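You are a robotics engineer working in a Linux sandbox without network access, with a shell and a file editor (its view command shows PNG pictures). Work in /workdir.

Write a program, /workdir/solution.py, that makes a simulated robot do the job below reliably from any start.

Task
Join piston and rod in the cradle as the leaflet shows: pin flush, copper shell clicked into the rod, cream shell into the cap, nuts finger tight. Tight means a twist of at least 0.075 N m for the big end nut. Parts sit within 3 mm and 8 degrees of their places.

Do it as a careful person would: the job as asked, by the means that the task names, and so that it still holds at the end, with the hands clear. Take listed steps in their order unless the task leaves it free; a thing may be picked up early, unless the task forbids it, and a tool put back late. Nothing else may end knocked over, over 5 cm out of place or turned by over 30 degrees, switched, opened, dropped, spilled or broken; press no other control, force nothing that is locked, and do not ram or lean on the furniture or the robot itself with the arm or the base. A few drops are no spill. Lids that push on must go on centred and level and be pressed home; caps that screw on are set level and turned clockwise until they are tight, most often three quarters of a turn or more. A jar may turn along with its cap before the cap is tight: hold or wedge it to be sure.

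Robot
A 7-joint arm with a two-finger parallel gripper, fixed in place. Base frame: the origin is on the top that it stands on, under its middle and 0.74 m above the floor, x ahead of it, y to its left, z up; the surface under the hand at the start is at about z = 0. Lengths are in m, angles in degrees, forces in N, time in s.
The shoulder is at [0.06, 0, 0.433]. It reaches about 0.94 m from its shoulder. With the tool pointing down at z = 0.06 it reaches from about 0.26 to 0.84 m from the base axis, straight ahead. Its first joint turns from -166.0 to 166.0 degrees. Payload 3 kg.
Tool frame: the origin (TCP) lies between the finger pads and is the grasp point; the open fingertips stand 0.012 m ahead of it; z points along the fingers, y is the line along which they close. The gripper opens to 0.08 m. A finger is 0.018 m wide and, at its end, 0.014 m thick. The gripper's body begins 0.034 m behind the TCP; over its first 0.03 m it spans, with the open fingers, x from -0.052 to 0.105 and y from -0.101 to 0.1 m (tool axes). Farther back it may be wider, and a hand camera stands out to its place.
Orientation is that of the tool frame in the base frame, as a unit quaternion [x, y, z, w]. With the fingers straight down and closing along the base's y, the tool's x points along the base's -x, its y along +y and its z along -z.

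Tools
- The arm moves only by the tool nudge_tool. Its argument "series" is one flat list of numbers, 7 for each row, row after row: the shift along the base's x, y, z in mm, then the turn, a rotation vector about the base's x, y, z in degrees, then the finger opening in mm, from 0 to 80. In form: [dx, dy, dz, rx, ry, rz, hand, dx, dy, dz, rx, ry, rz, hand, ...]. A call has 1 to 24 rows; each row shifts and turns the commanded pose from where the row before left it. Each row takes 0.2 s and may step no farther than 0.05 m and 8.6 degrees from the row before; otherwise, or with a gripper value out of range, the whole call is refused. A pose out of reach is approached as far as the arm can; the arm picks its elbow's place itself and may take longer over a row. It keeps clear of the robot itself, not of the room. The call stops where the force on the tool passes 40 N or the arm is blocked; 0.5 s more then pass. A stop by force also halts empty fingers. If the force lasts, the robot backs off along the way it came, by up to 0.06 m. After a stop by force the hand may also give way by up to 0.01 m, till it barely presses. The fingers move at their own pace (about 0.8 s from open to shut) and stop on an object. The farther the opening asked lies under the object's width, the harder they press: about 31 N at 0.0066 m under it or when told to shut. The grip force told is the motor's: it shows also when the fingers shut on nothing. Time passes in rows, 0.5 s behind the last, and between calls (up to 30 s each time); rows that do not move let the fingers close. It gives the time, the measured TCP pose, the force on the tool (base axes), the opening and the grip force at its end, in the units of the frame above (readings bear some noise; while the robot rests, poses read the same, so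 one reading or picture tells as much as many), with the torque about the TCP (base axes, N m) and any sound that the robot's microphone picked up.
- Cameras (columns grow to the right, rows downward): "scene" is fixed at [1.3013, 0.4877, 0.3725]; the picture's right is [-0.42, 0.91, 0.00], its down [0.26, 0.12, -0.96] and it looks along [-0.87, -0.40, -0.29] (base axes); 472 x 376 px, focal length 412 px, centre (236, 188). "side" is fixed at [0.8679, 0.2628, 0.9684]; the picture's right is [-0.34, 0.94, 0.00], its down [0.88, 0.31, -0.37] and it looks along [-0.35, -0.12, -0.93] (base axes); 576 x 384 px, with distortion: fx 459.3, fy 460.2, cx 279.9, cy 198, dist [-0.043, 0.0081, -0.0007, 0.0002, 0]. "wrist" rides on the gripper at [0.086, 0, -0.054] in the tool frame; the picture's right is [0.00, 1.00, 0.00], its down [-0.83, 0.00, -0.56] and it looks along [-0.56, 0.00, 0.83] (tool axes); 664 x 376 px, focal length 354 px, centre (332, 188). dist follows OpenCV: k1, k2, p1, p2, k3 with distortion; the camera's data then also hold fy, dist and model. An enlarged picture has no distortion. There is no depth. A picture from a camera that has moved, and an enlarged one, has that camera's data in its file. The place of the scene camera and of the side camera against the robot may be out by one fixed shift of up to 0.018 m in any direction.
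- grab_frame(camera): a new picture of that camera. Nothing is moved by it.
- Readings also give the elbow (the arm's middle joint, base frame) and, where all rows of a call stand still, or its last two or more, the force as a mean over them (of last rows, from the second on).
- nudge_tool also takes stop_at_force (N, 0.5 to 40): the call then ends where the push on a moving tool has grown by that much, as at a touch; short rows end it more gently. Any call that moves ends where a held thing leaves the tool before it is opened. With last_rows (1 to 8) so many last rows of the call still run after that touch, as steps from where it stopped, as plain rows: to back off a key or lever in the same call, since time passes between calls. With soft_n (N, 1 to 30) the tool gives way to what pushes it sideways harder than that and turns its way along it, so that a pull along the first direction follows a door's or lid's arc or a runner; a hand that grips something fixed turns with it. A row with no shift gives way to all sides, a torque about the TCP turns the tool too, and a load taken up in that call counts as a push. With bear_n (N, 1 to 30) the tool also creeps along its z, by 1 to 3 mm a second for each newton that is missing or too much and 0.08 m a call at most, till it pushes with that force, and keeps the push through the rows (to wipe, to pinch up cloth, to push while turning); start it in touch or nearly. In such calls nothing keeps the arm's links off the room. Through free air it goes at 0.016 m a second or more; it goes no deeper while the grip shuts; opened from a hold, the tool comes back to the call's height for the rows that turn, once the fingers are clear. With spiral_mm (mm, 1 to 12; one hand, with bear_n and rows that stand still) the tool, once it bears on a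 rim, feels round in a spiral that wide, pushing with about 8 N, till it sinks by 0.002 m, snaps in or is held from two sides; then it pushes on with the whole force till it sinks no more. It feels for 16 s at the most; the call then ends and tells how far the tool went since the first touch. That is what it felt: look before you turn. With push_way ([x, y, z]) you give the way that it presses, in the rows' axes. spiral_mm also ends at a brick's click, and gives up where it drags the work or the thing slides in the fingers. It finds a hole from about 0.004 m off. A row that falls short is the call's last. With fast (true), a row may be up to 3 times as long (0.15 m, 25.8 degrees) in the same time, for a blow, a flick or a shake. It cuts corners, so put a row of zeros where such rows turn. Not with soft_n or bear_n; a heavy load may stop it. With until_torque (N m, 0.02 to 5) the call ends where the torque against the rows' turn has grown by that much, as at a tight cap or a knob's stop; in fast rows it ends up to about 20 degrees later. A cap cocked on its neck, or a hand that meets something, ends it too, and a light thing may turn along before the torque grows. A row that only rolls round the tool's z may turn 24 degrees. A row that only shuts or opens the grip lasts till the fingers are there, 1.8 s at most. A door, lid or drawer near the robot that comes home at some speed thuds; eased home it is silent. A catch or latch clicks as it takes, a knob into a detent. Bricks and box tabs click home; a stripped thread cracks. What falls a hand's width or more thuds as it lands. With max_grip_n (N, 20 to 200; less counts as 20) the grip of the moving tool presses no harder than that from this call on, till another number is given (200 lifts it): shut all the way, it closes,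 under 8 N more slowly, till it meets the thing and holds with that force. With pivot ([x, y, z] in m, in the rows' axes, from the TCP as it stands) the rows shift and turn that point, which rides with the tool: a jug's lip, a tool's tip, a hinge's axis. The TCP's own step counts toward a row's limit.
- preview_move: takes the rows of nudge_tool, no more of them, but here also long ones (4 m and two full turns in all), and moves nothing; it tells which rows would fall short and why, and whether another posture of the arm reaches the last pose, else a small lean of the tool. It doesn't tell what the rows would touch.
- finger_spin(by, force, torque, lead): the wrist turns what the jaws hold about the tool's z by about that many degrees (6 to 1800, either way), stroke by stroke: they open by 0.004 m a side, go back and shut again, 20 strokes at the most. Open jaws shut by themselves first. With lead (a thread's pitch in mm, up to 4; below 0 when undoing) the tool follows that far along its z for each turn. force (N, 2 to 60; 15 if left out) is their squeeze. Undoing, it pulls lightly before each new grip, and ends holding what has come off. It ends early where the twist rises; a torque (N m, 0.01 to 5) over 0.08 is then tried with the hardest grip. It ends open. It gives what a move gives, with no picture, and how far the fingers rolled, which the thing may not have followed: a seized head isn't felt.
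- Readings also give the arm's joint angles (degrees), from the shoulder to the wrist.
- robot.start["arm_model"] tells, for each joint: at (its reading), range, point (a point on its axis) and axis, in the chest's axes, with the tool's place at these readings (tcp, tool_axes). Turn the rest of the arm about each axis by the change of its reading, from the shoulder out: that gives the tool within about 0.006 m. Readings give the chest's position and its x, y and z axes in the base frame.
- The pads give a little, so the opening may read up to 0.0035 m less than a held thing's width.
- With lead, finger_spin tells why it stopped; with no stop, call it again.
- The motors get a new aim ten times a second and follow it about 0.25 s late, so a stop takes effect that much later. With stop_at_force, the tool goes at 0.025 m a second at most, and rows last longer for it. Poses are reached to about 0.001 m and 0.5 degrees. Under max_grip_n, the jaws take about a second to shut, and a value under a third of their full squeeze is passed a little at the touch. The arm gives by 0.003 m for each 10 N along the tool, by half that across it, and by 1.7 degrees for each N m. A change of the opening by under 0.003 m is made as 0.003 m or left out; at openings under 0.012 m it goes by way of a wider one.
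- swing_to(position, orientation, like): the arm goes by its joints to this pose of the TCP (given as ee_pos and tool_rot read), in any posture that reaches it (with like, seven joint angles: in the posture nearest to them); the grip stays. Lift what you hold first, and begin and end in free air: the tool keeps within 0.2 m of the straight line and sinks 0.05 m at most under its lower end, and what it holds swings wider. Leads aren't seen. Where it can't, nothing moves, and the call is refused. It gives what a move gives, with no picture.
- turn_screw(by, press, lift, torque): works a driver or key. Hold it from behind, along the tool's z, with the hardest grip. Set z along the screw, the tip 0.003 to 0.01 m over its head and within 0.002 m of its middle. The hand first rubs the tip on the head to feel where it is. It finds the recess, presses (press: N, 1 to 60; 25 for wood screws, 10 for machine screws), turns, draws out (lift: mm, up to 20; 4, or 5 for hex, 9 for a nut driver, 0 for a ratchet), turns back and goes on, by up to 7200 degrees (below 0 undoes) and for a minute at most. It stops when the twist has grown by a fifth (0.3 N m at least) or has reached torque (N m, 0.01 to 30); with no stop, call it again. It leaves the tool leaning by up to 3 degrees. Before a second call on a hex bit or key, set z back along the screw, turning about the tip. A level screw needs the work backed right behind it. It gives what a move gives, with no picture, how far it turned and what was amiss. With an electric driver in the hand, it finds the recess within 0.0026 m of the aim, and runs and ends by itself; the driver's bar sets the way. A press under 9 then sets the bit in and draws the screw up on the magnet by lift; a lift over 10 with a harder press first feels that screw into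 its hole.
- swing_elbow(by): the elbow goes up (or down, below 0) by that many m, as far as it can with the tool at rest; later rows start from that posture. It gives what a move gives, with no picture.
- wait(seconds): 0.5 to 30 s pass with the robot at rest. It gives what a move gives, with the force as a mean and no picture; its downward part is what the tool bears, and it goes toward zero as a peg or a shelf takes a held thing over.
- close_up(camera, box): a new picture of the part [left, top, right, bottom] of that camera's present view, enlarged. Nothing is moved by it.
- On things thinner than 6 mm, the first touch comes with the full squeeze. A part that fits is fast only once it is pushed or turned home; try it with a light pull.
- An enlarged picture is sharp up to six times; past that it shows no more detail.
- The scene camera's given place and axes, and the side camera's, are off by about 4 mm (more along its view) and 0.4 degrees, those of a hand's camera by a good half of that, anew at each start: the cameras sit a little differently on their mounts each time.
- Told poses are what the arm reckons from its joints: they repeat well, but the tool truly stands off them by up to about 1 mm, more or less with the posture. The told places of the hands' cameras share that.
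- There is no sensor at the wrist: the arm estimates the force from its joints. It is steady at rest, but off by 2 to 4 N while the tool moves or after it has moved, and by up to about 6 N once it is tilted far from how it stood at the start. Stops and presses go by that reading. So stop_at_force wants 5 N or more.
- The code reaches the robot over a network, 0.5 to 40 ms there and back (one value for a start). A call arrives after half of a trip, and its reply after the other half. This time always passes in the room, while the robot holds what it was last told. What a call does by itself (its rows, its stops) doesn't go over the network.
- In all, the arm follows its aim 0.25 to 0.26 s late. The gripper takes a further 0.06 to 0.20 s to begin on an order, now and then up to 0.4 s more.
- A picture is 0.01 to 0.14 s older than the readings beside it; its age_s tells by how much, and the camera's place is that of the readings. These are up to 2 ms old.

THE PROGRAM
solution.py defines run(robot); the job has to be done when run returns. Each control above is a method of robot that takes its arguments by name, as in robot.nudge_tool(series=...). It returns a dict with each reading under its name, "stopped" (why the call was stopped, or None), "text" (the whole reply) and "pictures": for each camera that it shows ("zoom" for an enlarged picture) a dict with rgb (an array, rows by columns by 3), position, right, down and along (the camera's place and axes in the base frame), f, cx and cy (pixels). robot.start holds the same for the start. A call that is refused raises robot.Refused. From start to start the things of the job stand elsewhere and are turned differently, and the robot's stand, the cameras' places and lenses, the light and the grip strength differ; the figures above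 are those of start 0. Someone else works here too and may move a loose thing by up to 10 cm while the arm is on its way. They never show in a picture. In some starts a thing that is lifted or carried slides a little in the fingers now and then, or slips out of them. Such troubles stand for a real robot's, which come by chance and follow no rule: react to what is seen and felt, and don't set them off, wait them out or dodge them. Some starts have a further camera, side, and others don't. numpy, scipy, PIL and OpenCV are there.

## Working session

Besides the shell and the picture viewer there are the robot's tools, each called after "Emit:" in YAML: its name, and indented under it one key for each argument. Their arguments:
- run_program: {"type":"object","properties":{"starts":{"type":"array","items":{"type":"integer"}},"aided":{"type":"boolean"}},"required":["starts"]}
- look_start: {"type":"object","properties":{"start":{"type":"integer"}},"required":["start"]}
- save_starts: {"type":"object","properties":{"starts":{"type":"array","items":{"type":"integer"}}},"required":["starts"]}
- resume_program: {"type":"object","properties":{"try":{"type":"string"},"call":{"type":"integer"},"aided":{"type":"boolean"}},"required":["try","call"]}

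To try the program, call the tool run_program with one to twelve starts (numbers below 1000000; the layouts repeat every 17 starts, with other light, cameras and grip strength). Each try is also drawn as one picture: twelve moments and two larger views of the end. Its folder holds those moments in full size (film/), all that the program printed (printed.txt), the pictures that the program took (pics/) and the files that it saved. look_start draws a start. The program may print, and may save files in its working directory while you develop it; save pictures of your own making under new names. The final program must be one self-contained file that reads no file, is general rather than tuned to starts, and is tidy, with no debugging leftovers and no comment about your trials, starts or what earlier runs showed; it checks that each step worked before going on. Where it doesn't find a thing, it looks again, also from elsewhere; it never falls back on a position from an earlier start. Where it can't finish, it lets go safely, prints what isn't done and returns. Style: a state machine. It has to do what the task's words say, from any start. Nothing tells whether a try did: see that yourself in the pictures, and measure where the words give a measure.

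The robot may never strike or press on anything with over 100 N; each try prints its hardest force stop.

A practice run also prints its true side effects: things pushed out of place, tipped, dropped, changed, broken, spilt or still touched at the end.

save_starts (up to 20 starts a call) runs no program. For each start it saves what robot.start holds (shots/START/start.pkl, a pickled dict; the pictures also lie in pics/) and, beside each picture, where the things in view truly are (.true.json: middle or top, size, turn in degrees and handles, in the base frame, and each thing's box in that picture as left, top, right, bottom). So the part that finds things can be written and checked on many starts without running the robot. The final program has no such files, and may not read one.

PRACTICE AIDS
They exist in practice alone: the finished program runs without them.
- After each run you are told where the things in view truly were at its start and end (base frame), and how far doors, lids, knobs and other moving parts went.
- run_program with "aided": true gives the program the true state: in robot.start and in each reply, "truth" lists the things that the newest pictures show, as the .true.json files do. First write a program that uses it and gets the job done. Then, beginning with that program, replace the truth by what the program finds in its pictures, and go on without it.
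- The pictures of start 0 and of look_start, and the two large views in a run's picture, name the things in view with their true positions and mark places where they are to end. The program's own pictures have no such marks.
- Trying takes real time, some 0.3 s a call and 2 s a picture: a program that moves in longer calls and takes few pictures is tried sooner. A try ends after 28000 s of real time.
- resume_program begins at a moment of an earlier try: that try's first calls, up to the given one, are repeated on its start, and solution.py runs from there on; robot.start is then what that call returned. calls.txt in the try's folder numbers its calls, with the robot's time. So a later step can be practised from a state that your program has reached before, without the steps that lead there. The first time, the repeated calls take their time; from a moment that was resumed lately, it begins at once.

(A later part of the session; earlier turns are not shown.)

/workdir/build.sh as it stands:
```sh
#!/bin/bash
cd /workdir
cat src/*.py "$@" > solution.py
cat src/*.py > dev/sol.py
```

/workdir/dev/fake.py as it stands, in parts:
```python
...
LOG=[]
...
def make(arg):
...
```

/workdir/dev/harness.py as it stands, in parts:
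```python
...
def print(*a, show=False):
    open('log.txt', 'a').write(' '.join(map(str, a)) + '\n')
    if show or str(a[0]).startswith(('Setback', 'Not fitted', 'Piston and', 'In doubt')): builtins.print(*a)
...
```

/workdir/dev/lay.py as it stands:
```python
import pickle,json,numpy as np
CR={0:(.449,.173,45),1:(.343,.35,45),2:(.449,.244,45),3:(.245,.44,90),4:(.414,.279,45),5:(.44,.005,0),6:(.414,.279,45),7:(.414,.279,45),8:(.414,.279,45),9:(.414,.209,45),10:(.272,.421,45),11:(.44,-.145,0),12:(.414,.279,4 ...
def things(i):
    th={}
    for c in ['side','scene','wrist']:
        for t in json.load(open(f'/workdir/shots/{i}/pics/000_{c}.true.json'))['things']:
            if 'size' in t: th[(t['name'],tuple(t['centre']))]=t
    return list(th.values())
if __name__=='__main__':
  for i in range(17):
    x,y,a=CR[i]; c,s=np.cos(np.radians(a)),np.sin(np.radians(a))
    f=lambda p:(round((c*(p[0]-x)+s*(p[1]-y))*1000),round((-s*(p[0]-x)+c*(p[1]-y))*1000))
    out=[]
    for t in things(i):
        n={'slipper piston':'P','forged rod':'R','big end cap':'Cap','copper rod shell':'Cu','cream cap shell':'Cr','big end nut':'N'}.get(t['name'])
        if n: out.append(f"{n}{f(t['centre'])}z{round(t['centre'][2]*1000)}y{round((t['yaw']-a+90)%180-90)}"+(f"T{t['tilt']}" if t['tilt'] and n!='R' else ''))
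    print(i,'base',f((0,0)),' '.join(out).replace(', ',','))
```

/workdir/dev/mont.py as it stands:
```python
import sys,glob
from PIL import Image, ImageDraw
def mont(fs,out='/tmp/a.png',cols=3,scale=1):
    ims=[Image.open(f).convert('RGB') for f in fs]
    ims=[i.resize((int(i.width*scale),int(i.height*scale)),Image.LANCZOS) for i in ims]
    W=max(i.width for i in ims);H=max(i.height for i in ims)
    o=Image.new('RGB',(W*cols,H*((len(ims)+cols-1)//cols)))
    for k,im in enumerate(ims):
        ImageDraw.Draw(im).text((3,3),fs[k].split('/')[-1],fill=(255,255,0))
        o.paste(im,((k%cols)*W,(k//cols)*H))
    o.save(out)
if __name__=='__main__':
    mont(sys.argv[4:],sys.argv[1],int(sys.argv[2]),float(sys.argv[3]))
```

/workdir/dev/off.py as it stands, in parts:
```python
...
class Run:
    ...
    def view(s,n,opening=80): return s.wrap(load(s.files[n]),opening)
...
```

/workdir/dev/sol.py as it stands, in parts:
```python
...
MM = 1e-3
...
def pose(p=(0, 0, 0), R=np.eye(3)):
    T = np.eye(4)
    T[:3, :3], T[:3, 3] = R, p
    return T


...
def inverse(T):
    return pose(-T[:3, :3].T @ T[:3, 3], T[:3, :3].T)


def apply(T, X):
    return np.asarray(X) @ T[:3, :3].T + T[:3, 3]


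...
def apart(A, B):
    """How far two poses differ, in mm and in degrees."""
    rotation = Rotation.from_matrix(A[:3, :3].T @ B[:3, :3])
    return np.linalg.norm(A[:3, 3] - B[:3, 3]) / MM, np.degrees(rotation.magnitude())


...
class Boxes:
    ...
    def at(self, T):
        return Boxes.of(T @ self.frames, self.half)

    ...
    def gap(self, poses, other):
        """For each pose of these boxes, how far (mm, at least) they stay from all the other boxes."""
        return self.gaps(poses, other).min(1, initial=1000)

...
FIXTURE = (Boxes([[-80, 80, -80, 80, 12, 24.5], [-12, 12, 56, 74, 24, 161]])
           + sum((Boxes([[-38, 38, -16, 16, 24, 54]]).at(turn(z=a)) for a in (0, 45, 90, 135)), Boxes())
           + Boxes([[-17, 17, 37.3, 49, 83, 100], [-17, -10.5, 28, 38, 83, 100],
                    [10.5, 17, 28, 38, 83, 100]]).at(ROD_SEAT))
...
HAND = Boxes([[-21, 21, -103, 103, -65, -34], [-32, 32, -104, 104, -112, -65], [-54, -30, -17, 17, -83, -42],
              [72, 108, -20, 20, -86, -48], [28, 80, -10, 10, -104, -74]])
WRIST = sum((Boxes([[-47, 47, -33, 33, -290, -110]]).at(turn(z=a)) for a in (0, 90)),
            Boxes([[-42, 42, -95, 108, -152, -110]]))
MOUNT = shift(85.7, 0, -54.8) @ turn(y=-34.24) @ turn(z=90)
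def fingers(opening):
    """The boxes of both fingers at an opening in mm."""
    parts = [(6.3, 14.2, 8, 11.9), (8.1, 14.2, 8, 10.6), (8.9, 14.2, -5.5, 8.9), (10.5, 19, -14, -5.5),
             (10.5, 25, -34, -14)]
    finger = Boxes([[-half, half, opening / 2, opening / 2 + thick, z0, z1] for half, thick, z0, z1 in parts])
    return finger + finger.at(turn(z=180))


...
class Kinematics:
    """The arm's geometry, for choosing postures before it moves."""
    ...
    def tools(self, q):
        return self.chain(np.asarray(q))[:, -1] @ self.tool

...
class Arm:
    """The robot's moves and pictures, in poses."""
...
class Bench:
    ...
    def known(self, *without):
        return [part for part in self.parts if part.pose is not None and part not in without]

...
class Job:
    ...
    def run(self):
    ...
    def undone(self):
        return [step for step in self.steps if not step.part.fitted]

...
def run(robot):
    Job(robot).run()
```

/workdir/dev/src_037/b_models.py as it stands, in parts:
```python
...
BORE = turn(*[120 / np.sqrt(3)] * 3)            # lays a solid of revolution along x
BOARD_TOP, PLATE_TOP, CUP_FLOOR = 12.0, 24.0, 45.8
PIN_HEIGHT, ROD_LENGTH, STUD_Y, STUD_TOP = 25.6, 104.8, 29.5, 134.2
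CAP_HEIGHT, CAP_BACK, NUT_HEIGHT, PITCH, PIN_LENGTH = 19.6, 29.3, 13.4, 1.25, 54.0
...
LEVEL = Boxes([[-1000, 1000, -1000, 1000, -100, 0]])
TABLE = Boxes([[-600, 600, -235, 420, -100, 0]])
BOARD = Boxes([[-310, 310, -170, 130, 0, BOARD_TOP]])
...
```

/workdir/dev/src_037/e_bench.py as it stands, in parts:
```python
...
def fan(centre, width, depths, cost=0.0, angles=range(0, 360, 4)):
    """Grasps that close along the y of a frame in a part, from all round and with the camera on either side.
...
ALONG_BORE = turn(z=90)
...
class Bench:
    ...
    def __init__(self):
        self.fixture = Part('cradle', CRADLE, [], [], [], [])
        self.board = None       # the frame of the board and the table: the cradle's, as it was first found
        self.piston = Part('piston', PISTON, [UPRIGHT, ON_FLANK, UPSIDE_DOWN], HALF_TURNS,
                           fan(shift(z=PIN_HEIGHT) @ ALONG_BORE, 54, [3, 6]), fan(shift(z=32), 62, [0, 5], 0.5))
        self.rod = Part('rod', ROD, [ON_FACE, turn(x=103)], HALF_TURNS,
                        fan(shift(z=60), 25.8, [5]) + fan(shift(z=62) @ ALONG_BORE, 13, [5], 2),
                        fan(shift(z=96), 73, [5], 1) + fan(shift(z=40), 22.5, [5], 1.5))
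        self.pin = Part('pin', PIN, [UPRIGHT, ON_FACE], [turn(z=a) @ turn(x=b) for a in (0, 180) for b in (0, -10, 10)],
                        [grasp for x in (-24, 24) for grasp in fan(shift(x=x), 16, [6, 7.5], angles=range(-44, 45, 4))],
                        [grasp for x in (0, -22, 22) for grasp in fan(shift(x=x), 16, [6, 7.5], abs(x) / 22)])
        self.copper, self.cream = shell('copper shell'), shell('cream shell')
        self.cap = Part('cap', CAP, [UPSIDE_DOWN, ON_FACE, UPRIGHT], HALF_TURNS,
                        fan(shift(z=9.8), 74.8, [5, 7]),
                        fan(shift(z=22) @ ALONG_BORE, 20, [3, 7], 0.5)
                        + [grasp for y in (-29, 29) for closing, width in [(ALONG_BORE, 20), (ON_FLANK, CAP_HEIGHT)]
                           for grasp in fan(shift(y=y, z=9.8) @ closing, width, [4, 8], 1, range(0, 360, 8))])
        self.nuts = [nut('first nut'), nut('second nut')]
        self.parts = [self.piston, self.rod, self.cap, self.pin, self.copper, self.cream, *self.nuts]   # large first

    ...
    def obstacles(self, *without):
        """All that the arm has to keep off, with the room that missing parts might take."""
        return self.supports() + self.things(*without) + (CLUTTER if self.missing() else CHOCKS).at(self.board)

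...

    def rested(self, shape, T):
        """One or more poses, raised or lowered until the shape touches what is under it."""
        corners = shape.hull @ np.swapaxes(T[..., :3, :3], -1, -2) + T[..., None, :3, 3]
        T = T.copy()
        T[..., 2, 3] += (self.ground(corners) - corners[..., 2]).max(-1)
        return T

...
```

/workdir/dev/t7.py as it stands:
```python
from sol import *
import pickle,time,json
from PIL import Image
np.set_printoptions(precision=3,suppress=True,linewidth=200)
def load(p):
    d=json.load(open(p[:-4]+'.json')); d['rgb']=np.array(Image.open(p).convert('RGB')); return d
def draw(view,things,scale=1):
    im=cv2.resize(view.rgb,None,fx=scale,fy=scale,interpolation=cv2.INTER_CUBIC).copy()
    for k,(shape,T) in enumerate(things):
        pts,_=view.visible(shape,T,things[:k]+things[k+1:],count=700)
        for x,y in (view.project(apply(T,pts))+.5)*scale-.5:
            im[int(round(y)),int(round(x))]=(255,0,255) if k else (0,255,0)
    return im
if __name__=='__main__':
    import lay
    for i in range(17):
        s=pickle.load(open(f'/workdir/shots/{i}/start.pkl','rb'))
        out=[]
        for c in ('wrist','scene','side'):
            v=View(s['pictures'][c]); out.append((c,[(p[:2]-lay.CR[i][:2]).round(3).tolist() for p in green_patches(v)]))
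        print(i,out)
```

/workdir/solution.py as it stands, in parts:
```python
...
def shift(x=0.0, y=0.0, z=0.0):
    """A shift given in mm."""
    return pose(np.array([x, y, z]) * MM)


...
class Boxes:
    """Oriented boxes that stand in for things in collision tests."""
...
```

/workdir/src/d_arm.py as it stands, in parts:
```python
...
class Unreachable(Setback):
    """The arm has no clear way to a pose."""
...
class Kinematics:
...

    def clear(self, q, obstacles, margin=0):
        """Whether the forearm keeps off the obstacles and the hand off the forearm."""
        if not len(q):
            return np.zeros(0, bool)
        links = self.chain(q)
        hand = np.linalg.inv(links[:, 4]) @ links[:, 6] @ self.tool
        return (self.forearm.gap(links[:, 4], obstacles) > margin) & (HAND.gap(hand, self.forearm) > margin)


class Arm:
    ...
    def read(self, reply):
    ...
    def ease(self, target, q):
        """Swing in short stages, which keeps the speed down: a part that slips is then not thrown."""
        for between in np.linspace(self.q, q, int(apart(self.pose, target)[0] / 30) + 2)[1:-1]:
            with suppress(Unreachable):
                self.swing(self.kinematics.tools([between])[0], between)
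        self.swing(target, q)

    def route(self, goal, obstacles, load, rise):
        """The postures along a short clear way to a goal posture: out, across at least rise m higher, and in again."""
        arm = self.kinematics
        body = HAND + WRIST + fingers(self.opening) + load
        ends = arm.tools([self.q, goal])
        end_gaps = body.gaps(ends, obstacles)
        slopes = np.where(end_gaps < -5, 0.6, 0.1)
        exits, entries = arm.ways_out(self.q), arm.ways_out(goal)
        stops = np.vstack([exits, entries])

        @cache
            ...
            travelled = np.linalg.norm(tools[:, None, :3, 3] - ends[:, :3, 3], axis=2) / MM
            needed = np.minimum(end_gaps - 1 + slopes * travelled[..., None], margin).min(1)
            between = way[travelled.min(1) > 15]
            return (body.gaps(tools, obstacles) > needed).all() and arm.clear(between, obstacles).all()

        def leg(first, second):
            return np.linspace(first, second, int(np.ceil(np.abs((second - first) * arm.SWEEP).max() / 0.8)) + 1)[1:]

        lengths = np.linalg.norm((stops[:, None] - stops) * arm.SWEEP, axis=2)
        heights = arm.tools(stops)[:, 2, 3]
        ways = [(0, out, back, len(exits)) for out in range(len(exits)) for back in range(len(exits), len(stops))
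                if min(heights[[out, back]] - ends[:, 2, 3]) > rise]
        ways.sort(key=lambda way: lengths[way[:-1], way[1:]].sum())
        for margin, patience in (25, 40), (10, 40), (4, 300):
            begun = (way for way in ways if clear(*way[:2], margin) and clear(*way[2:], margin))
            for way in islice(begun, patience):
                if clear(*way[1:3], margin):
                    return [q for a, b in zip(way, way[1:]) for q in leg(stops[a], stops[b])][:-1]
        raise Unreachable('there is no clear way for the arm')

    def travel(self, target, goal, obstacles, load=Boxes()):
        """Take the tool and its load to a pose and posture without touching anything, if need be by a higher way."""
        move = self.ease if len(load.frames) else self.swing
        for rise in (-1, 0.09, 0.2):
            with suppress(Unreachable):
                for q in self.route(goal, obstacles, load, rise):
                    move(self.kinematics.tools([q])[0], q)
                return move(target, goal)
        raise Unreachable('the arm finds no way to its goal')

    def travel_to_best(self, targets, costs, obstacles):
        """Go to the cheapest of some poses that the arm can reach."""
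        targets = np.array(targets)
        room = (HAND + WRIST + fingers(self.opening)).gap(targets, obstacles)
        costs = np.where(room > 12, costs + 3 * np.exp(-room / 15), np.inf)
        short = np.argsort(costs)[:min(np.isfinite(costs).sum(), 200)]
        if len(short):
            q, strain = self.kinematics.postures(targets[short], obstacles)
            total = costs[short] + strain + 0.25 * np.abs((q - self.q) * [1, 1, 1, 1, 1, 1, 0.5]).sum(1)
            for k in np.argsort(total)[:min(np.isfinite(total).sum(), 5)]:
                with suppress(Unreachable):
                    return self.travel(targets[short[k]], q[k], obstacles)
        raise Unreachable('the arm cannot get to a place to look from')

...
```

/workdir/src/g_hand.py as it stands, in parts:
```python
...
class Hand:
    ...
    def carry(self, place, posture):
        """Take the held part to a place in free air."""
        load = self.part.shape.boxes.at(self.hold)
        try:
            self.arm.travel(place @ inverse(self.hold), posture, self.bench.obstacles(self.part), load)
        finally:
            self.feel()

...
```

```bash
cd /workdir; n=$(grep -n "Setback: the pin has slipped" runs/040_start625/log.txt | head -1 | cut -d: -f1); sed -n "$((n-4)),$((n+12))p" runs/040_start625/log.txt | grep -v "redness\|cradle fit" | cut -c1-215; ls runs/040_start625/film | tail -4
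```

```text
  measure pin [199, 202] 0.89/319 [230.06   8.95  20.23] up [0. 0. 1.] moved [ 0.28  0.17 -0.19]
plan InsertPin pin cost 3.7 w16 skew (0, 0, 0) tilt -24 > -24 [ 83.  56. -14.  96.  76.  18. -85.] [  70.   31.  -16.  138.  111.   22. -142.]
  track pin [206] 0.83/131 moved [0.14 0.27 0.54] [-0.02  0.38  0.05] sway [ 0. -0. -0.]
 #211 nudge_tool [ 0.24 -0.88 -0.54  0.08 -0.05 -0.18] g0  [335.  639.1  68.8] F [1.7, 1.1, 1.1] T [-0.09, 0.34, 0.2] o0.0/32.7  stopped in row 1: the held thing left the tool; the commanded pose is now the measured
Setback: the pin has slipped out of the fingers.
== saved 217 t 310.2 real 409 cpu 84
  track pin [254, 258] 0.89/284 moved [ 0.01 -0.14  0.13] [ 0.34 -0.95 -0.19] sway [0.12 0.07 0.21]
  track pin [254, 258] 0.89/285 moved [ 0.   -0.    0.14] [ 0.47 -0.07  0.02] sway [0.1  0.07 0.19]
  measure pin [254, 258] 0.88/284 [182.74 151.7    8.16] up [-0.02 -0.    1.  ] moved [-1.18  1.94 -6.85]
== saved 258 t 351.8 real 450 cpu 93
  track rod [263, 266] 0.72/222 moved [-0.12 -0.25  0.04] [-0.    0.11 -0.16] sway [-0.23 -0.05 -0.03]
  track pin [268, 272] 0.69/180 moved [-0.06 -0.04 -0.33] [-0.1   1.53  0.14] sway [ 0.08 -0.05  0.05]
  track pin [268, 272] 0.70/187 moved [-0.04 -0.02 -0.16] [0.23 0.43 0.04] sway [ 0.06 -0.02  0.08]
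  measure pin [268, 272] 0.69/182 [182.71 151.73   8.11] up [-0.1  -0.    0.99] moved [-0.04 -0.03 -0.05]
Setback: the pin cannot be got at.
08_410s.png
09_510s.png
10_666s.png
11_704s.png
```

```bash
cd /workdir; n=$(grep -n "Setback: the cream shell has slipped" runs/040_start616/log.txt | sed -n 2p | cut -d: -f1); sed -n "$((n+1)),$((n+45))p" runs/040_start616/log.txt | grep -v "redness\|cradle fit\|== saved\|track" | cut -c1-330; python3 dev/mont.py /tmp/m.png 2 1 runs/040_start625/ov_0254.jpg runs/040_start625/ov_0258.jpg runs/040_start625/ov_0268.jpg runs/040_start625/film/11_704s.png
```

```text
  measure cream shell [495, 498] 0.93/521 [-178.89 -135.38   22.78] up [-0.  0.  1.] moved [0.05 0.05 1.31]
  measure cap [503, 506] 0.77/251 [121.04  74.85  26.83] up [-0. -0. -1.] moved [-0.04 -0.09  0.08]
  measure cream shell [509, 512] 0.93/529 [-179.07 -135.13   22.56] up [-0. -0.  1.] moved [-0.3   0.05 -0.22]
plan ClickShell cream shell cost 2.5 w19.6 skew (0, 0, 0) tilt 0 > -0 [ 56.  36. -27. 149.  97.  15.  46.] [ 80.  48. -29. 115.  48.  29.  85.]
 #534 swing_to   [621.  261.  237.6] F [0.6, 0.9, 1.9] T [-0.18, 0.29, 0.3] o0.0/28.5 [54, 27, -25, 121, 97, 15, 45] the held thing left the tool; the commanded pose is now the measured one ['heard: thud', 'stopped: the held thing left the tool; the commanded pose is now the measured one']
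Setback: the cream shell has slipped out of the fingers.
 #535 nudge_tool [0. 0. 0. 0. 0. 0.] g6  [620.8 260.9 237.4] F [0.6, 0.9, 2.0] T [-0.18, 0.29, 0.3] o5.9/0.0   ['heard: thud']
  measure failed the cream shell is not where it seemed to be 577 [230.6    6.72  36.24]
  measure failed the cream shell is not where it seemed to be 584 [-75.75 -60.34  46.74]
  measure failed the cream shell is not where it seemed to be 624 [231.23   4.12  24.76]
  measure failed the cream shell is not where it seemed to be 629 [35.8  16.95 34.65]
  measure failed the cream shell is not where it seemed to be 678 [237.36   3.08  23.41]
  measure failed the cream shell is not where it seemed to be 680 [218.09   0.82  29.55]
  measure failed the cream shell is not where it seemed to be 721 [227.19  -3.6   30.77]
```

View /tmp/m.png

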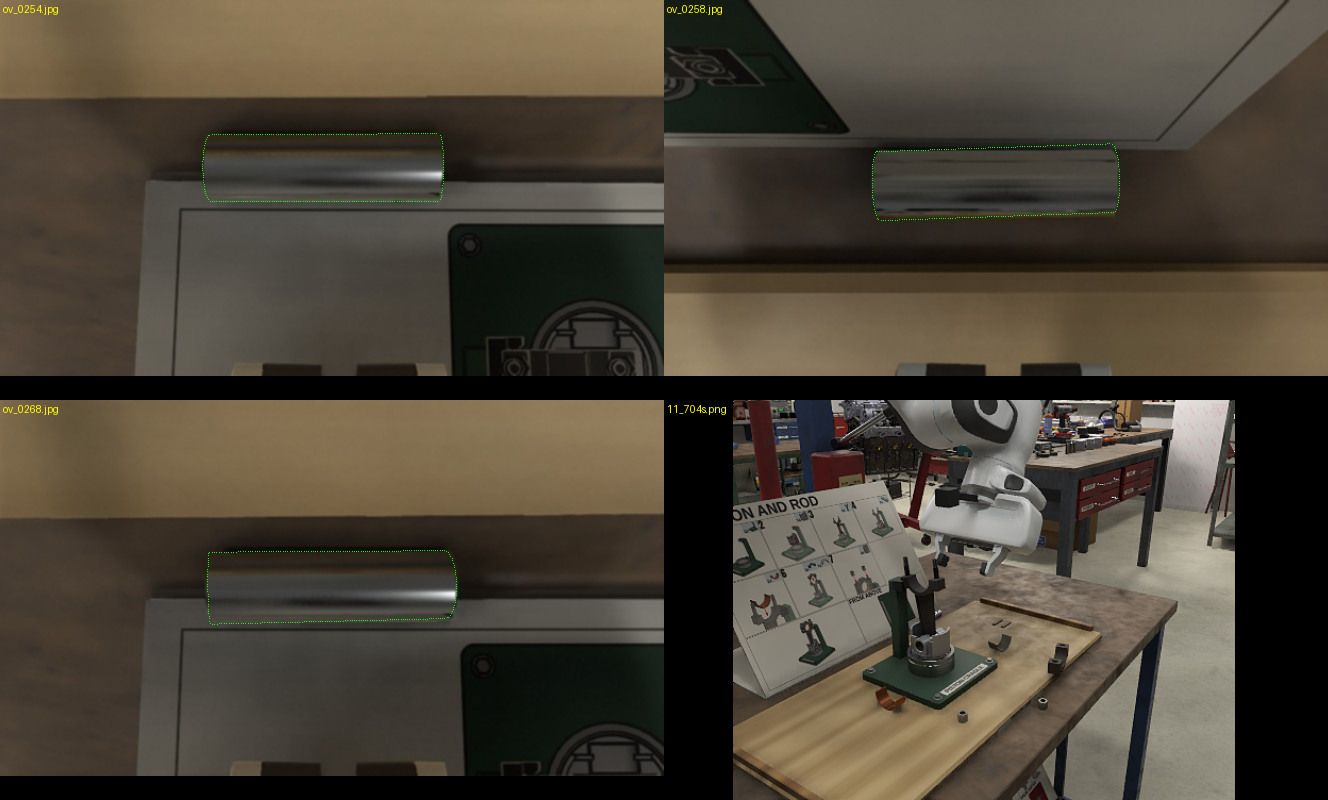

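```bash
cd /workdir; grep -n -B7 -A3 "passed its limit" runs/040_start616/log.txt | grep -v "redness" | cut -c1-250; cat dev/drops.py; sed -n 1,22p dev/fake.py; sed -n 36,80p dev/fake.py
```

```text
230-Setback: the cream shell is not in its place.
231-  cradle fit 975 0.88/226 [0.56 0.09]
232-  cradle fit 975 0.88/226 [0.56 0.09]
233-== saved 975 t 1332.4 real 1531 cpu 384
234-  track cream shell [1010, 1014] 0.49/88 moved [-0.9  -1.38  0.33] [-2.08 -4.63  7.06] sway [-0.05  0.01  0.04]
235-  track cream shell [1010, 1014] 0.49/90 moved [0.01 0.36 0.35] [ 1.96 -0.03  0.02] sway [ 0.01  0.14 -0.03]
236-  measure failed the cream shell is not where it seemed to be 1014 [230.46   7.    35.24]
237: #1017 swing_to   [433.7 254.  221.9] F [0.5, 0.2, 9.4] T [-0.15, 0.25, 0.14] o14.7/0.0 [16, 6, 15, 154, -22, 8, -28] the force on the tool passed its limit at 40 N (the readings are from after the stop); the commanded pose is now the measured on
238:  measure failed the arm was held up: the force on the tool passed its limit at 40 N (the readings are from after the stop); the commanded pose is now the measured one 1017 [-75.82   7.43  46.64]
239-  track cream shell [1054, 1057] 0.52/101 moved [-0.02  0.14 -0.09] [0.47 0.02 0.02] sway [ 0.13 -0.14  0.01]
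240-  track cream shell [1054, 1057] 0.50/77 moved [0.03 0.27 0.35] [ 1.39 -2.34  0.18] sway [-0.03  0.03 -0.  ]
241-  measure failed the cream shell is not where it seemed to be 1057 [221.37   5.74  35.9 ]
"""usage: drops.py part_step n seed0 : drop the part of that step near its way, plan until the step is done"""
from fake import *
def advance(job,k):
    for st in job.steps[:k]:
        if isinstance(st,ClickShell) and not st.host.fitted and not st.seats(): st.host.pose=job.bench.rested(st.host.shape,pose(st.host.middle)@UPSIDE_DOWN@pose(-st.host.shape.middle))
        st.part.pose=st.seats()[0]; st.finish()
def drop(job,part,rng):
    b=job.bench; old=part.middle
    for _ in range(2000):
        mid=old+rng.uniform(0,0.8)*(b.cradle[:3,3]-old)+[*rng.normal(0,0.05,2),0]
        R=(turn(z=rng.uniform(0,360))@part.rests[rng.integers(len(part.rests))])[:3,:3]
        T=b.rested(part.shape,pose(mid,R)@pose(-part.shape.middle))
        g=b.ground(apply(T,part.shape.hull)); c=apply(inverse(b.cradle),mid)/MM
        if np.ptp(g)<1e-6 and part.shape.boxes.gap(moved(T,EZ*0.002),b.things(part))[0]>0.5 and -225<c[1]<145:
            part.pose=T; return f"drop {part.name} {c[:2].round()} up{T[2,:3].round(1)}"
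def case(k,seed):
    rng=np.random.default_rng([k,seed]); i=int(rng.integers(17)); job=make(str(i)); advance(job,k)
    if k>1: job.precautions=[]
    return job,f'{k}:{seed} L{i} '+drop(job,job.steps[k].part,rng)
if __name__=='__main__':
  for k in map(int,sys.argv[1].split(',')):
    bad=0
    for seed in range(int(sys.argv[3]),int(sys.argv[3])+int(sys.argv[2])):
        LOG.clear(); job,text=case(k,seed); job.steps=job.steps[:k+1]; job.review=job.leave=lambda:None
        if k==1: job.precautions=[]
        job.PATIENCE=5
        try: job.run()
        except Exception: LOG.append(traceback.format_exc())
        ok=not job.undone(); bad+=not ok
        if not ok or '!!' in ''.join(LOG): print(text,'OK' if ok else 'FAIL',' | '.join(dict.fromkeys(LOG)).replace('\n',''),flush=True)
    print('step',k,'failed',bad,'of',sys.argv[2],flush=True)
"""kinematics-only stand-in. usage: fake.py 3 4:7 ... (layout:seed moves a part / drops one)"""
import sys, pickle, time, traceback; sys.path.insert(0,'/workdir/dev')
import sol
from sol import *
import lay
np.set_printoptions(precision=2, suppress=True, linewidth=200)
class Refused(Exception): pass
class Fake:
    Refused=Refused
    def __init__(s,i):
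        s.start=pickle.load(open(f'/workdir/shots/{i}/start.pkl','rb')); s.kin=Kinematics(s.start); s.q=np.radians(s.start['joint angles'])
        s.kin.limits=np.radians(s.start['arm_model']['range'])
        s.aim=s.kin.tools([s.q])[0]; s.open=80; s.width=0; s.swings=0; s.spun=0
    def reply(s,stopped=None,text=''):
        T=s.kin.tools([s.q])[0]
        return {'ee_pos':T[:3,3],'tool_rot':Rotation.from_matrix(T[:3,:3]).as_quat(),'joint angles':np.degrees(s.q),'opening':max(s.open,s.width)*MM,'force':[0,0,0],'text':text,'stopped':stopped}
    def nudge_tool(s,series,**o):
        for r in np.reshape(series,(-1,7)):
            s.aim=pose(s.aim[:3,3]+r[:3]*MM,(turn(*r[3:6])@s.aim)[:3,:3]); s.open=r[6]
            if r[6]>s.width: s.width=0
        q,ok=s.kin.solve(s.aim,s.q,ease=0.0); s.q=q[0]
        return s.reply(None if ok[0] else 'out of reach', 'heard: snap' if o.get('stop_at_force')==5 else '')
Sight.follow_cradle=lambda s:None
_pick=Hand.pick
def pick(s,part,plan):
    g=s.arm.set_grip
    def sg(o,**k):
        if o==0: s.arm.robot.width=plan.grasp.width
        g(o,**k)
    s.arm.set_grip=sg
    try: _pick(s,part,plan)
    finally: del s.arm.set_grip
Hand.pick=pick
def from_truth(job, things):
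    b = job.bench; nuts = list(b.nuts)
    names = {'slipper piston': b.piston, 'forged rod': b.rod, 'big end cap': b.cap, 'copper rod shell': b.copper, 'cream cap shell': b.cream, 'bright piston pin': b.pin}
    h = job.sight.heading(b.cradle)
    for t in things:
        p = (nuts.pop() if nuts else None) if t['name'] == 'big end nut' else names.get(t['name'])
        if not p: continue
        R = turn(z=t['yaw']) @ p.rests[0]
        if p is b.rod: R = turn(z=h + (t['yaw'] - h - 83 + 90) % 180 - 90) @ ON_FACE
        if p is b.pin: R = turn(z=h)
        p.pose = pose(t['centre']) @ R @ pose(-p.shape.middle)
    if b.pin.pose is None: b.pin.pose=b.cradle@shift(230,10,20)
def real_layout(job,i):
    """poses as measured in a real run of this layout, if there is one"""
    try: st=pickle.load(open(f'/workdir/dev/layout{i}.pkl','rb'))
    except FileNotFoundError: return False
    job.bench.fixture.pose=st[0]
    for p,T in zip(job.bench.parts,st[1]): p.pose=T
    return True
def displace(job,part,rng,drop):
    b=job.bench; old=part.pose
    for _ in range(500):
        d=rng.uniform(-1,1,2)*(0.25 if drop else 0.1)
        if np.linalg.norm(d)>(0.25 if drop else 0.1): continue
        R=old[:3,:3]
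        if drop: R=(turn(z=rng.uniform(0,360))@part.rests[rng.integers(len(part.rests))])[:3,:3]
        mid=apply(old,part.shape.middle)+[*d,0]
        T=b.rested(part.shape,pose(mid,R)@pose(-part.shape.middle))
        g=b.ground(apply(T,part.shape.hull)); c=apply(inverse(b.cradle),mid)/MM
        if np.ptp(g)<1e-6 and part.shape.boxes.gap(T,b.things(part))[0]>2 and -215<c[1]<140 and abs(c[0])<420 and np.hypot(mid[0]-.06,mid[1])<0.8 and np.hypot(mid[0],mid[1])>0.28:
            part.pose=T; return f"{'drop' if drop else 'move'} {part.name} {c.round()} up{T[2,:3].round(1)}"
    return 'none'
LOG=[]
class Dev(Job):
```

```bash
cd /workdir; ./build.sh; sed -n 1012,1020p runs/040_start616/calls.txt; cat > dev/t_hit.py <<'E'
from off import *
R=Run('040_start616',975); b=R.bench; b.board=R.st['board']; k=Kinematics(R.st['start'])
q=np.radians([16,6,15,154,-22,8,-28]); T=k.tools([q])[0]; print('FK',T[:3,3]/MM,'z',T[:3,2])
T[:3,3]=np.array([433.7,254.,221.9])*MM
print('in cradle frame',apply(inverse(b.cradle),T[:3,3])/MM)
obs=dict(fixture=FIXTURE.at(b.cradle),**{p.name:p.shape.boxes.at(p.pose) for p in b.known()})
for bn,body in dict(hand=HAND,wrist=WRIST,fingers=fingers(14.7)).items(): print(bn,{n:round(float(body.gap(T,B)[0]),1) for n,B in obs.items()})
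for n in (1010,1014):
    v=R.view(n); t=v.pose@inverse(MOUNT@R.st['corr']); print(n,apply(inverse(b.cradle),t[:3,3])/MM, t[:3,2])
E
cd dev; python3 t_hit.py; ls ../runs/040_start616/film
```

```text
1012 1377.1 s swing_to
1013 1378.1 s swing_to
1014 1378.1 s close_up
1015 1381.9 s swing_to
1016 1383.3 s swing_to
1017 1384.4 s swing_to
1018 1385.7 s swing_to
1019 1387.4 s swing_to
1020 1387.4 s close_up
FK [431.81 254.87 222.65] z [ 0.2   0.09 -0.97]
in cradle frame [ -2.84 -33.23 222.03]
hand {'fixture': 65.9, 'piston': 140.1, 'rod': 45.7, 'cap': 192.2, 'pin': 153.7, 'first nut': 208.8, 'second nut': 220.2}
wrist {'fixture': 135.7, 'piston': 210.6, 'rod': 101.3, 'cap': 262.7, 'pin': 224.2, 'first nut': 279.4, 'second nut': 290.8}
fingers {'fixture': 51.9, 'piston': 112.4, 'rod': -0.2, 'cap': 164.2, 'pin': 126.0, 'first nut': 180.9, 'second nut': 192.3}
1010 [222.09   7.55  96.  ] [ 0.  0. -1.]
1014 [233.49   9.63  98.21] [ 0.21  0.18 -0.96]
00_0s.png
01_47s.png
02_100s.png
03_150s.png
04_243s.png
05_373s.png
06_576s.png
07_749s.png
08_923s.png
09_1080s.png
10_1343s.png
11_1597s.png
```

```bash
cd /workdir; rm -rf dev/src_040; cp -r src dev/src_040; python3 - <<'E'
def sub(p, old, new):
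    s=open(p).read(); assert s.count(old)==1, (p, old); open(p,'w').write(s.replace(old,new))
p='src/d_arm.py'; s=open(p).read()
a=s.index("        lengths = np.linalg.norm((stops[:, None]"); b=s.index("    def travel_to_best")
s=s[:a]+'''        heights = arm.tools(stops)[:, 2, 3]
        ways = [(0, out, back, len(exits)) for out in range(len(exits)) for back in range(len(exits), len(stops))
                if min(heights[[out, back]] - ends[:, 2, 3]) > rise]
        order = np.argsort(arm.effort(stops[np.array(ways, int).reshape(-1, 4)], peril), kind='stable')
        for margin in (25, 12, 5):
            begun = (ways[k] for k in order if clear(*ways[k][:2], margin) and clear(*ways[k][2:], margin))
            for way in islice(begun, 300):
                if clear(*way[1:3], margin):
                    return [q for a, b in zip(way, way[1:]) for q in leg(stops[a], stops[b])][:-1], margin
        raise Unreachable('there is no clear way for the arm')

    def travel(self, target, goal, obstacles, load=Boxes(), peril=None):
        """Take the tool and its load to a pose and posture without touching anything, if need be by a higher way."""
        for rise in (-1, 0.09, 0.2):
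            with suppress(Unreachable):
                postures, margin = self.route(goal, obstacles, load, peril, rise)
                move = self.ease if peril or margin < 20 else self.swing
                for q in postures:
                    move(self.kinematics.tools([q])[0], q)
                return move(target, goal)
        raise Unreachable('the arm finds no way to its goal')

'''+s[b:]
open(p,'w').write(s)
sub(p,'''    def route(self, goal, obstacles, load, rise):
        """The postures along a short clear way to a goal posture: out, across at least rise m higher, and in again."""
''','''    def route(self, goal, obstacles, load, peril, rise):
        """A clear way to a goal posture: out, across at least rise m higher, and in again.

        Returns the postures along it, and the room (mm) that it leaves.
        """
''')
sub(p,'''        """Swing in short stages, which keeps the speed down: a part that slips is then not thrown."""
''','''        """Swing in short stages: that keeps the arm close to its way, and too slow to throw a part that slips."""
''')
sub(p,'''    def clear(self, q, obstacles, margin=0):
''','''    def effort(self, ways, peril):
        """What it costs to go through each series of postures, with a load's peril at the places that it passes."""
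        effort = np.linalg.norm(np.diff(ways, axis=1) * self.SWEEP, axis=2).sum(1)
        if peril and len(ways):
            q = np.linspace(ways[:, :-1], ways[:, 1:], 4)
            places = np.array([self.tools(some.reshape(-1, 7))[:, :3, 3] for some in q]).reshape(*q.shape[:3], 3)
            stretches = np.linalg.norm(np.diff(places, axis=0), axis=3)
            effort += 12 * (stretches * peril((places[1:] + places[:-1]) / 2)).sum((0, 2))
        return effort

    def clear(self, q, obstacles, margin=0):
''')
sub('src/g_hand.py','''        load = self.part.shape.boxes.at(self.hold)
        try:
            self.arm.travel(place @ inverse(self.hold), posture, self.bench.obstacles(self.part), load)
''','''        bench, load = self.bench, self.part.shape.boxes.at(self.hold)
        try:
            self.arm.travel(place @ inverse(self.hold), posture, bench.obstacles(self.part), load, bench.peril)
''')
sub('src/e_bench.py','''    def rested(self, shape, T):
''','''    def peril(self, points):
        """How likely a part that fell from some points would be to go over the table's front edge."""
        _, y, z = np.moveaxis(apply(inverse(self.board), points) / MM, -1, 0)
        return np.exp(-np.maximum(y - TABLE_FRONT, 0) / (10 + 0.3 * np.abs(z)))

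    def rested(self, shape, T):
''')
sub('src/e_bench.py','''[grasp for x in (0, -22, 22) for grasp in fan(shift(x=x), 16, [6, 7.5], abs(x) / 22)])''',
'''[grasp for x in (0, -22, 22) for grasp in fan(shift(x=x), 16, [6, 7.5], abs(x) / 22)]
                        + fan(ALONG_BORE, PIN_LENGTH, [7.5, 10, 12], 1))''')
sub('src/b_models.py','BOARD_TOP, PLATE_TOP, CUP_FLOOR = 12.0, 24.0, 45.8','BOARD_TOP, PLATE_TOP, CUP_FLOOR, TABLE_FRONT = 12.0, 24.0, 45.8, -235.0')
sub('src/b_models.py','Boxes([[-600, 600, -235, 420, -100, 0]])','Boxes([[-600, 600, TABLE_FRONT, 420, -100, 0]])')
E
./build.sh; awk 'length>120' solution.py; sed -n 80,120p dev/fake.py; grep -n "travel\|route" dev/harness.py dev/fake.py
```

```text
class Dev(Job):
    def choose(s):
        if s.event and s.undone() and s.undone()[0].part is s.event[0]:
            LOG.append(displace(s,*s.event)); s.event=None
        s.t=time.time(); return super().choose()
    def fetch(s):
        p=s.plan; LOG.append(f"{type(s.task).__name__[:3]}:{s.task.part.name[:3]} c{p.cost:.1f}"+(' skew' if np.any(p.grasp.skew) else '')+(f" {time.time()-s.t:.0f}s" if time.time()-s.t>6 else ''))
        if s.stop and s.stop(s): raise StopIteration
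        return super().fetch()
    def recover(s):
        if s.rounds['setbacks']>=4: return s.leave
        return super().recover()
    stop=None
sol.print=lambda *a: LOG.append('\n  !! '+a[0]) if str(a[0]).startswith(('Setback','Not fitted')) else None
def make(arg):
    i,_,seed=arg.partition(':'); i=int(i)
    job=Dev(Fake(i)); b=job.bench; job.event=None
    if not real_layout(job,i):
        x,y,a=lay.CR[i]; b.fixture.pose=pose([x,y,0])@turn(z=a); from_truth(job,lay.things(i))
    job.oriented=True; job.orient=job.choose; b.board=b.cradle
    if seed:
        rng=np.random.default_rng([i,int(seed)]); job.event=(b.parts[int(seed)%8],rng,int(seed)>=100)
    return job
def why(job, tools, opening, touched, without=()):
    b = job.bench
    obs = dict(table=TABLE.at(b.cradle), board=BOARD.at(b.cradle), stand=STAND, **{n: B.at(b.cradle) for n, B in dict(rails=RAILS, chocks=CHOCKS, fixture=FIXTURE, bolts=BOLTS, leaflet=LEAFLET).items()}, **{p.name: p.shape.boxes.at(p.pose) for p in b.known(*without)})
    for T in tools:
        out = [(bn, n, round(float(g), 1)) for bn, body in dict(hand=HAND, wrist=WRIST, fingers=fingers(opening)).items() for n, B in obs.items()
               if (g := body.gap(T, B)[0]) < 2.5 and not (bn == 'fingers' and (n in [p.name for p in touched] or n in ('table', 'board') and g > -1.5))]
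        q,c=job.arm.kinematics.postures(T, b.obstacles(*without))
        print('   ', out, np.degrees(q[0]).round(), c)
def from_state(path, layout=0):
    st=pickle.load(open('/workdir/runs/'+path,'rb')); robot=Fake(layout); robot.start=st['start']; robot.kin=Kinematics(robot.start); robot.kin.limits=np.radians(robot.start['arm_model']['range'])
    job=Dev(robot); job.event=None; job.bench.fixture.pose=job.bench.board=st['cradle']; job.oriented=True; job.orient=job.choose
    for part,(T,f),s in zip(job.bench.parts,st['parts'],st['solids']):
        part.pose,part.fitted=T,f
        if s: part.shape=Shape(s)
    return job
if __name__=='__main__':
    for arg in sys.argv[1:]:
        LOG.clear(); t=time.time(); job=make(arg)
```

```bash
cd /workdir; mkdir -p /tmp/old && cat dev/src_040/*.py > /tmp/old/sol.py; cat > dev/t_peril.py <<'E'
import sys
if sys.argv[1]=='old':
    sys.path.insert(0,'/tmp/old'); import sol
from fake import *
_sw=Arm.swing; acc=[]; margins=[]
def swing(s,T,q):
    a=s.pose; _sw(s,T,q)
    if job.hand.part:
        _,y,z=apply(inverse(job.bench.board),(a[:3,3]+s.pose[:3,3])/2)/MM
        acc.append((apart(a,s.pose)[0],np.exp(-max(y+235,0)/(10+0.3*z)),y,z))
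Arm.swing=swing
if sys.argv[1]=='new':
    _r=Arm.route
    def route(s,*a):
        r=_r(s,*a); margins.append(r[1]); return r
    Arm.route=route
for arg in sys.argv[2:]:
    LOG.clear(); acc.clear(); margins.clear(); t=time.time(); job=make(arg); job.run(); A=np.array(acc)
    print(sys.argv[1],arg,'OK' if not job.undone() else 'FAIL',f'{time.time()-t:.0f}s carried {A[:,0].sum():.0f} mm, exposure {(A[:,0]*A[:,1]).sum():.0f}, mm at peril>0.3: {A[A[:,1]>0.3,0].sum():.0f}, min y {A[:,2].min():.0f} max z {A[:,3].max():.0f}',dict(Counter(margins)),[l for l in LOG if '!!' in l],flush=True)
E
cd dev; export OMP_NUM_THREADS=1 OPENBLAS_NUM_THREADS=1; (timeout 560 python3 t_peril.py old 0 3 4 5 8 14 > /tmp/o.txt 2>&1 &  timeout 560 python3 t_peril.py new 0 3 4 5 8 14 > /tmp/n.txt 2>&1; wait); cat /tmp/o.txt /tmp/n.txt
```

```text
old 0 OK 67s carried 4128 mm, exposure 907, mm at peril>0.3: 870, min y -317 max z 396 {} []
old 3 OK 73s carried 5671 mm, exposure 1313, mm at peril>0.3: 1594, min y -260 max z 294 {} []
old 4 OK 50s carried 3485 mm, exposure 466, mm at peril>0.3: 451, min y -228 max z 290 {} []
old 5 OK 56s carried 3926 mm, exposure 660, mm at peril>0.3: 574, min y -312 max z 306 {} []
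old 8 OK 76s carried 4649 mm, exposure 554, mm at peril>0.3: 504, min y -228 max z 401 {} []
old 14 OK 58s carried 4093 mm, exposure 784, mm at peril>0.3: 980, min y -257 max z 315 {} []
new 0 OK 80s carried 3547 mm, exposure 252, mm at peril>0.3: 60, min y -195 max z 294 {25: 102, 12: 3, 5: 1} ['\n  !! Setback: the arm finds no way to its goal.']
new 3 OK 72s carried 5423 mm, exposure 452, mm at peril>0.3: 84, min y -191 max z 336 {25: 116} []
new 4 OK 51s carried 3427 mm, exposure 340, mm at peril>0.3: 190, min y -228 max z 290 {25: 85, 12: 1} []
new 5 OK 59s carried 4261 mm, exposure 312, mm at peril>0.3: 116, min y -213 max z 462 {25: 89, 12: 5} []
new 8 OK 76s carried 4358 mm, exposure 362, mm at peril>0.3: 214, min y -228 max z 290 {25: 103, 12: 1} []
new 14 OK 59s carried 3695 mm, exposure 204, mm at peril>0.3: 0, min y -194 max z 315 {25: 102} []
```

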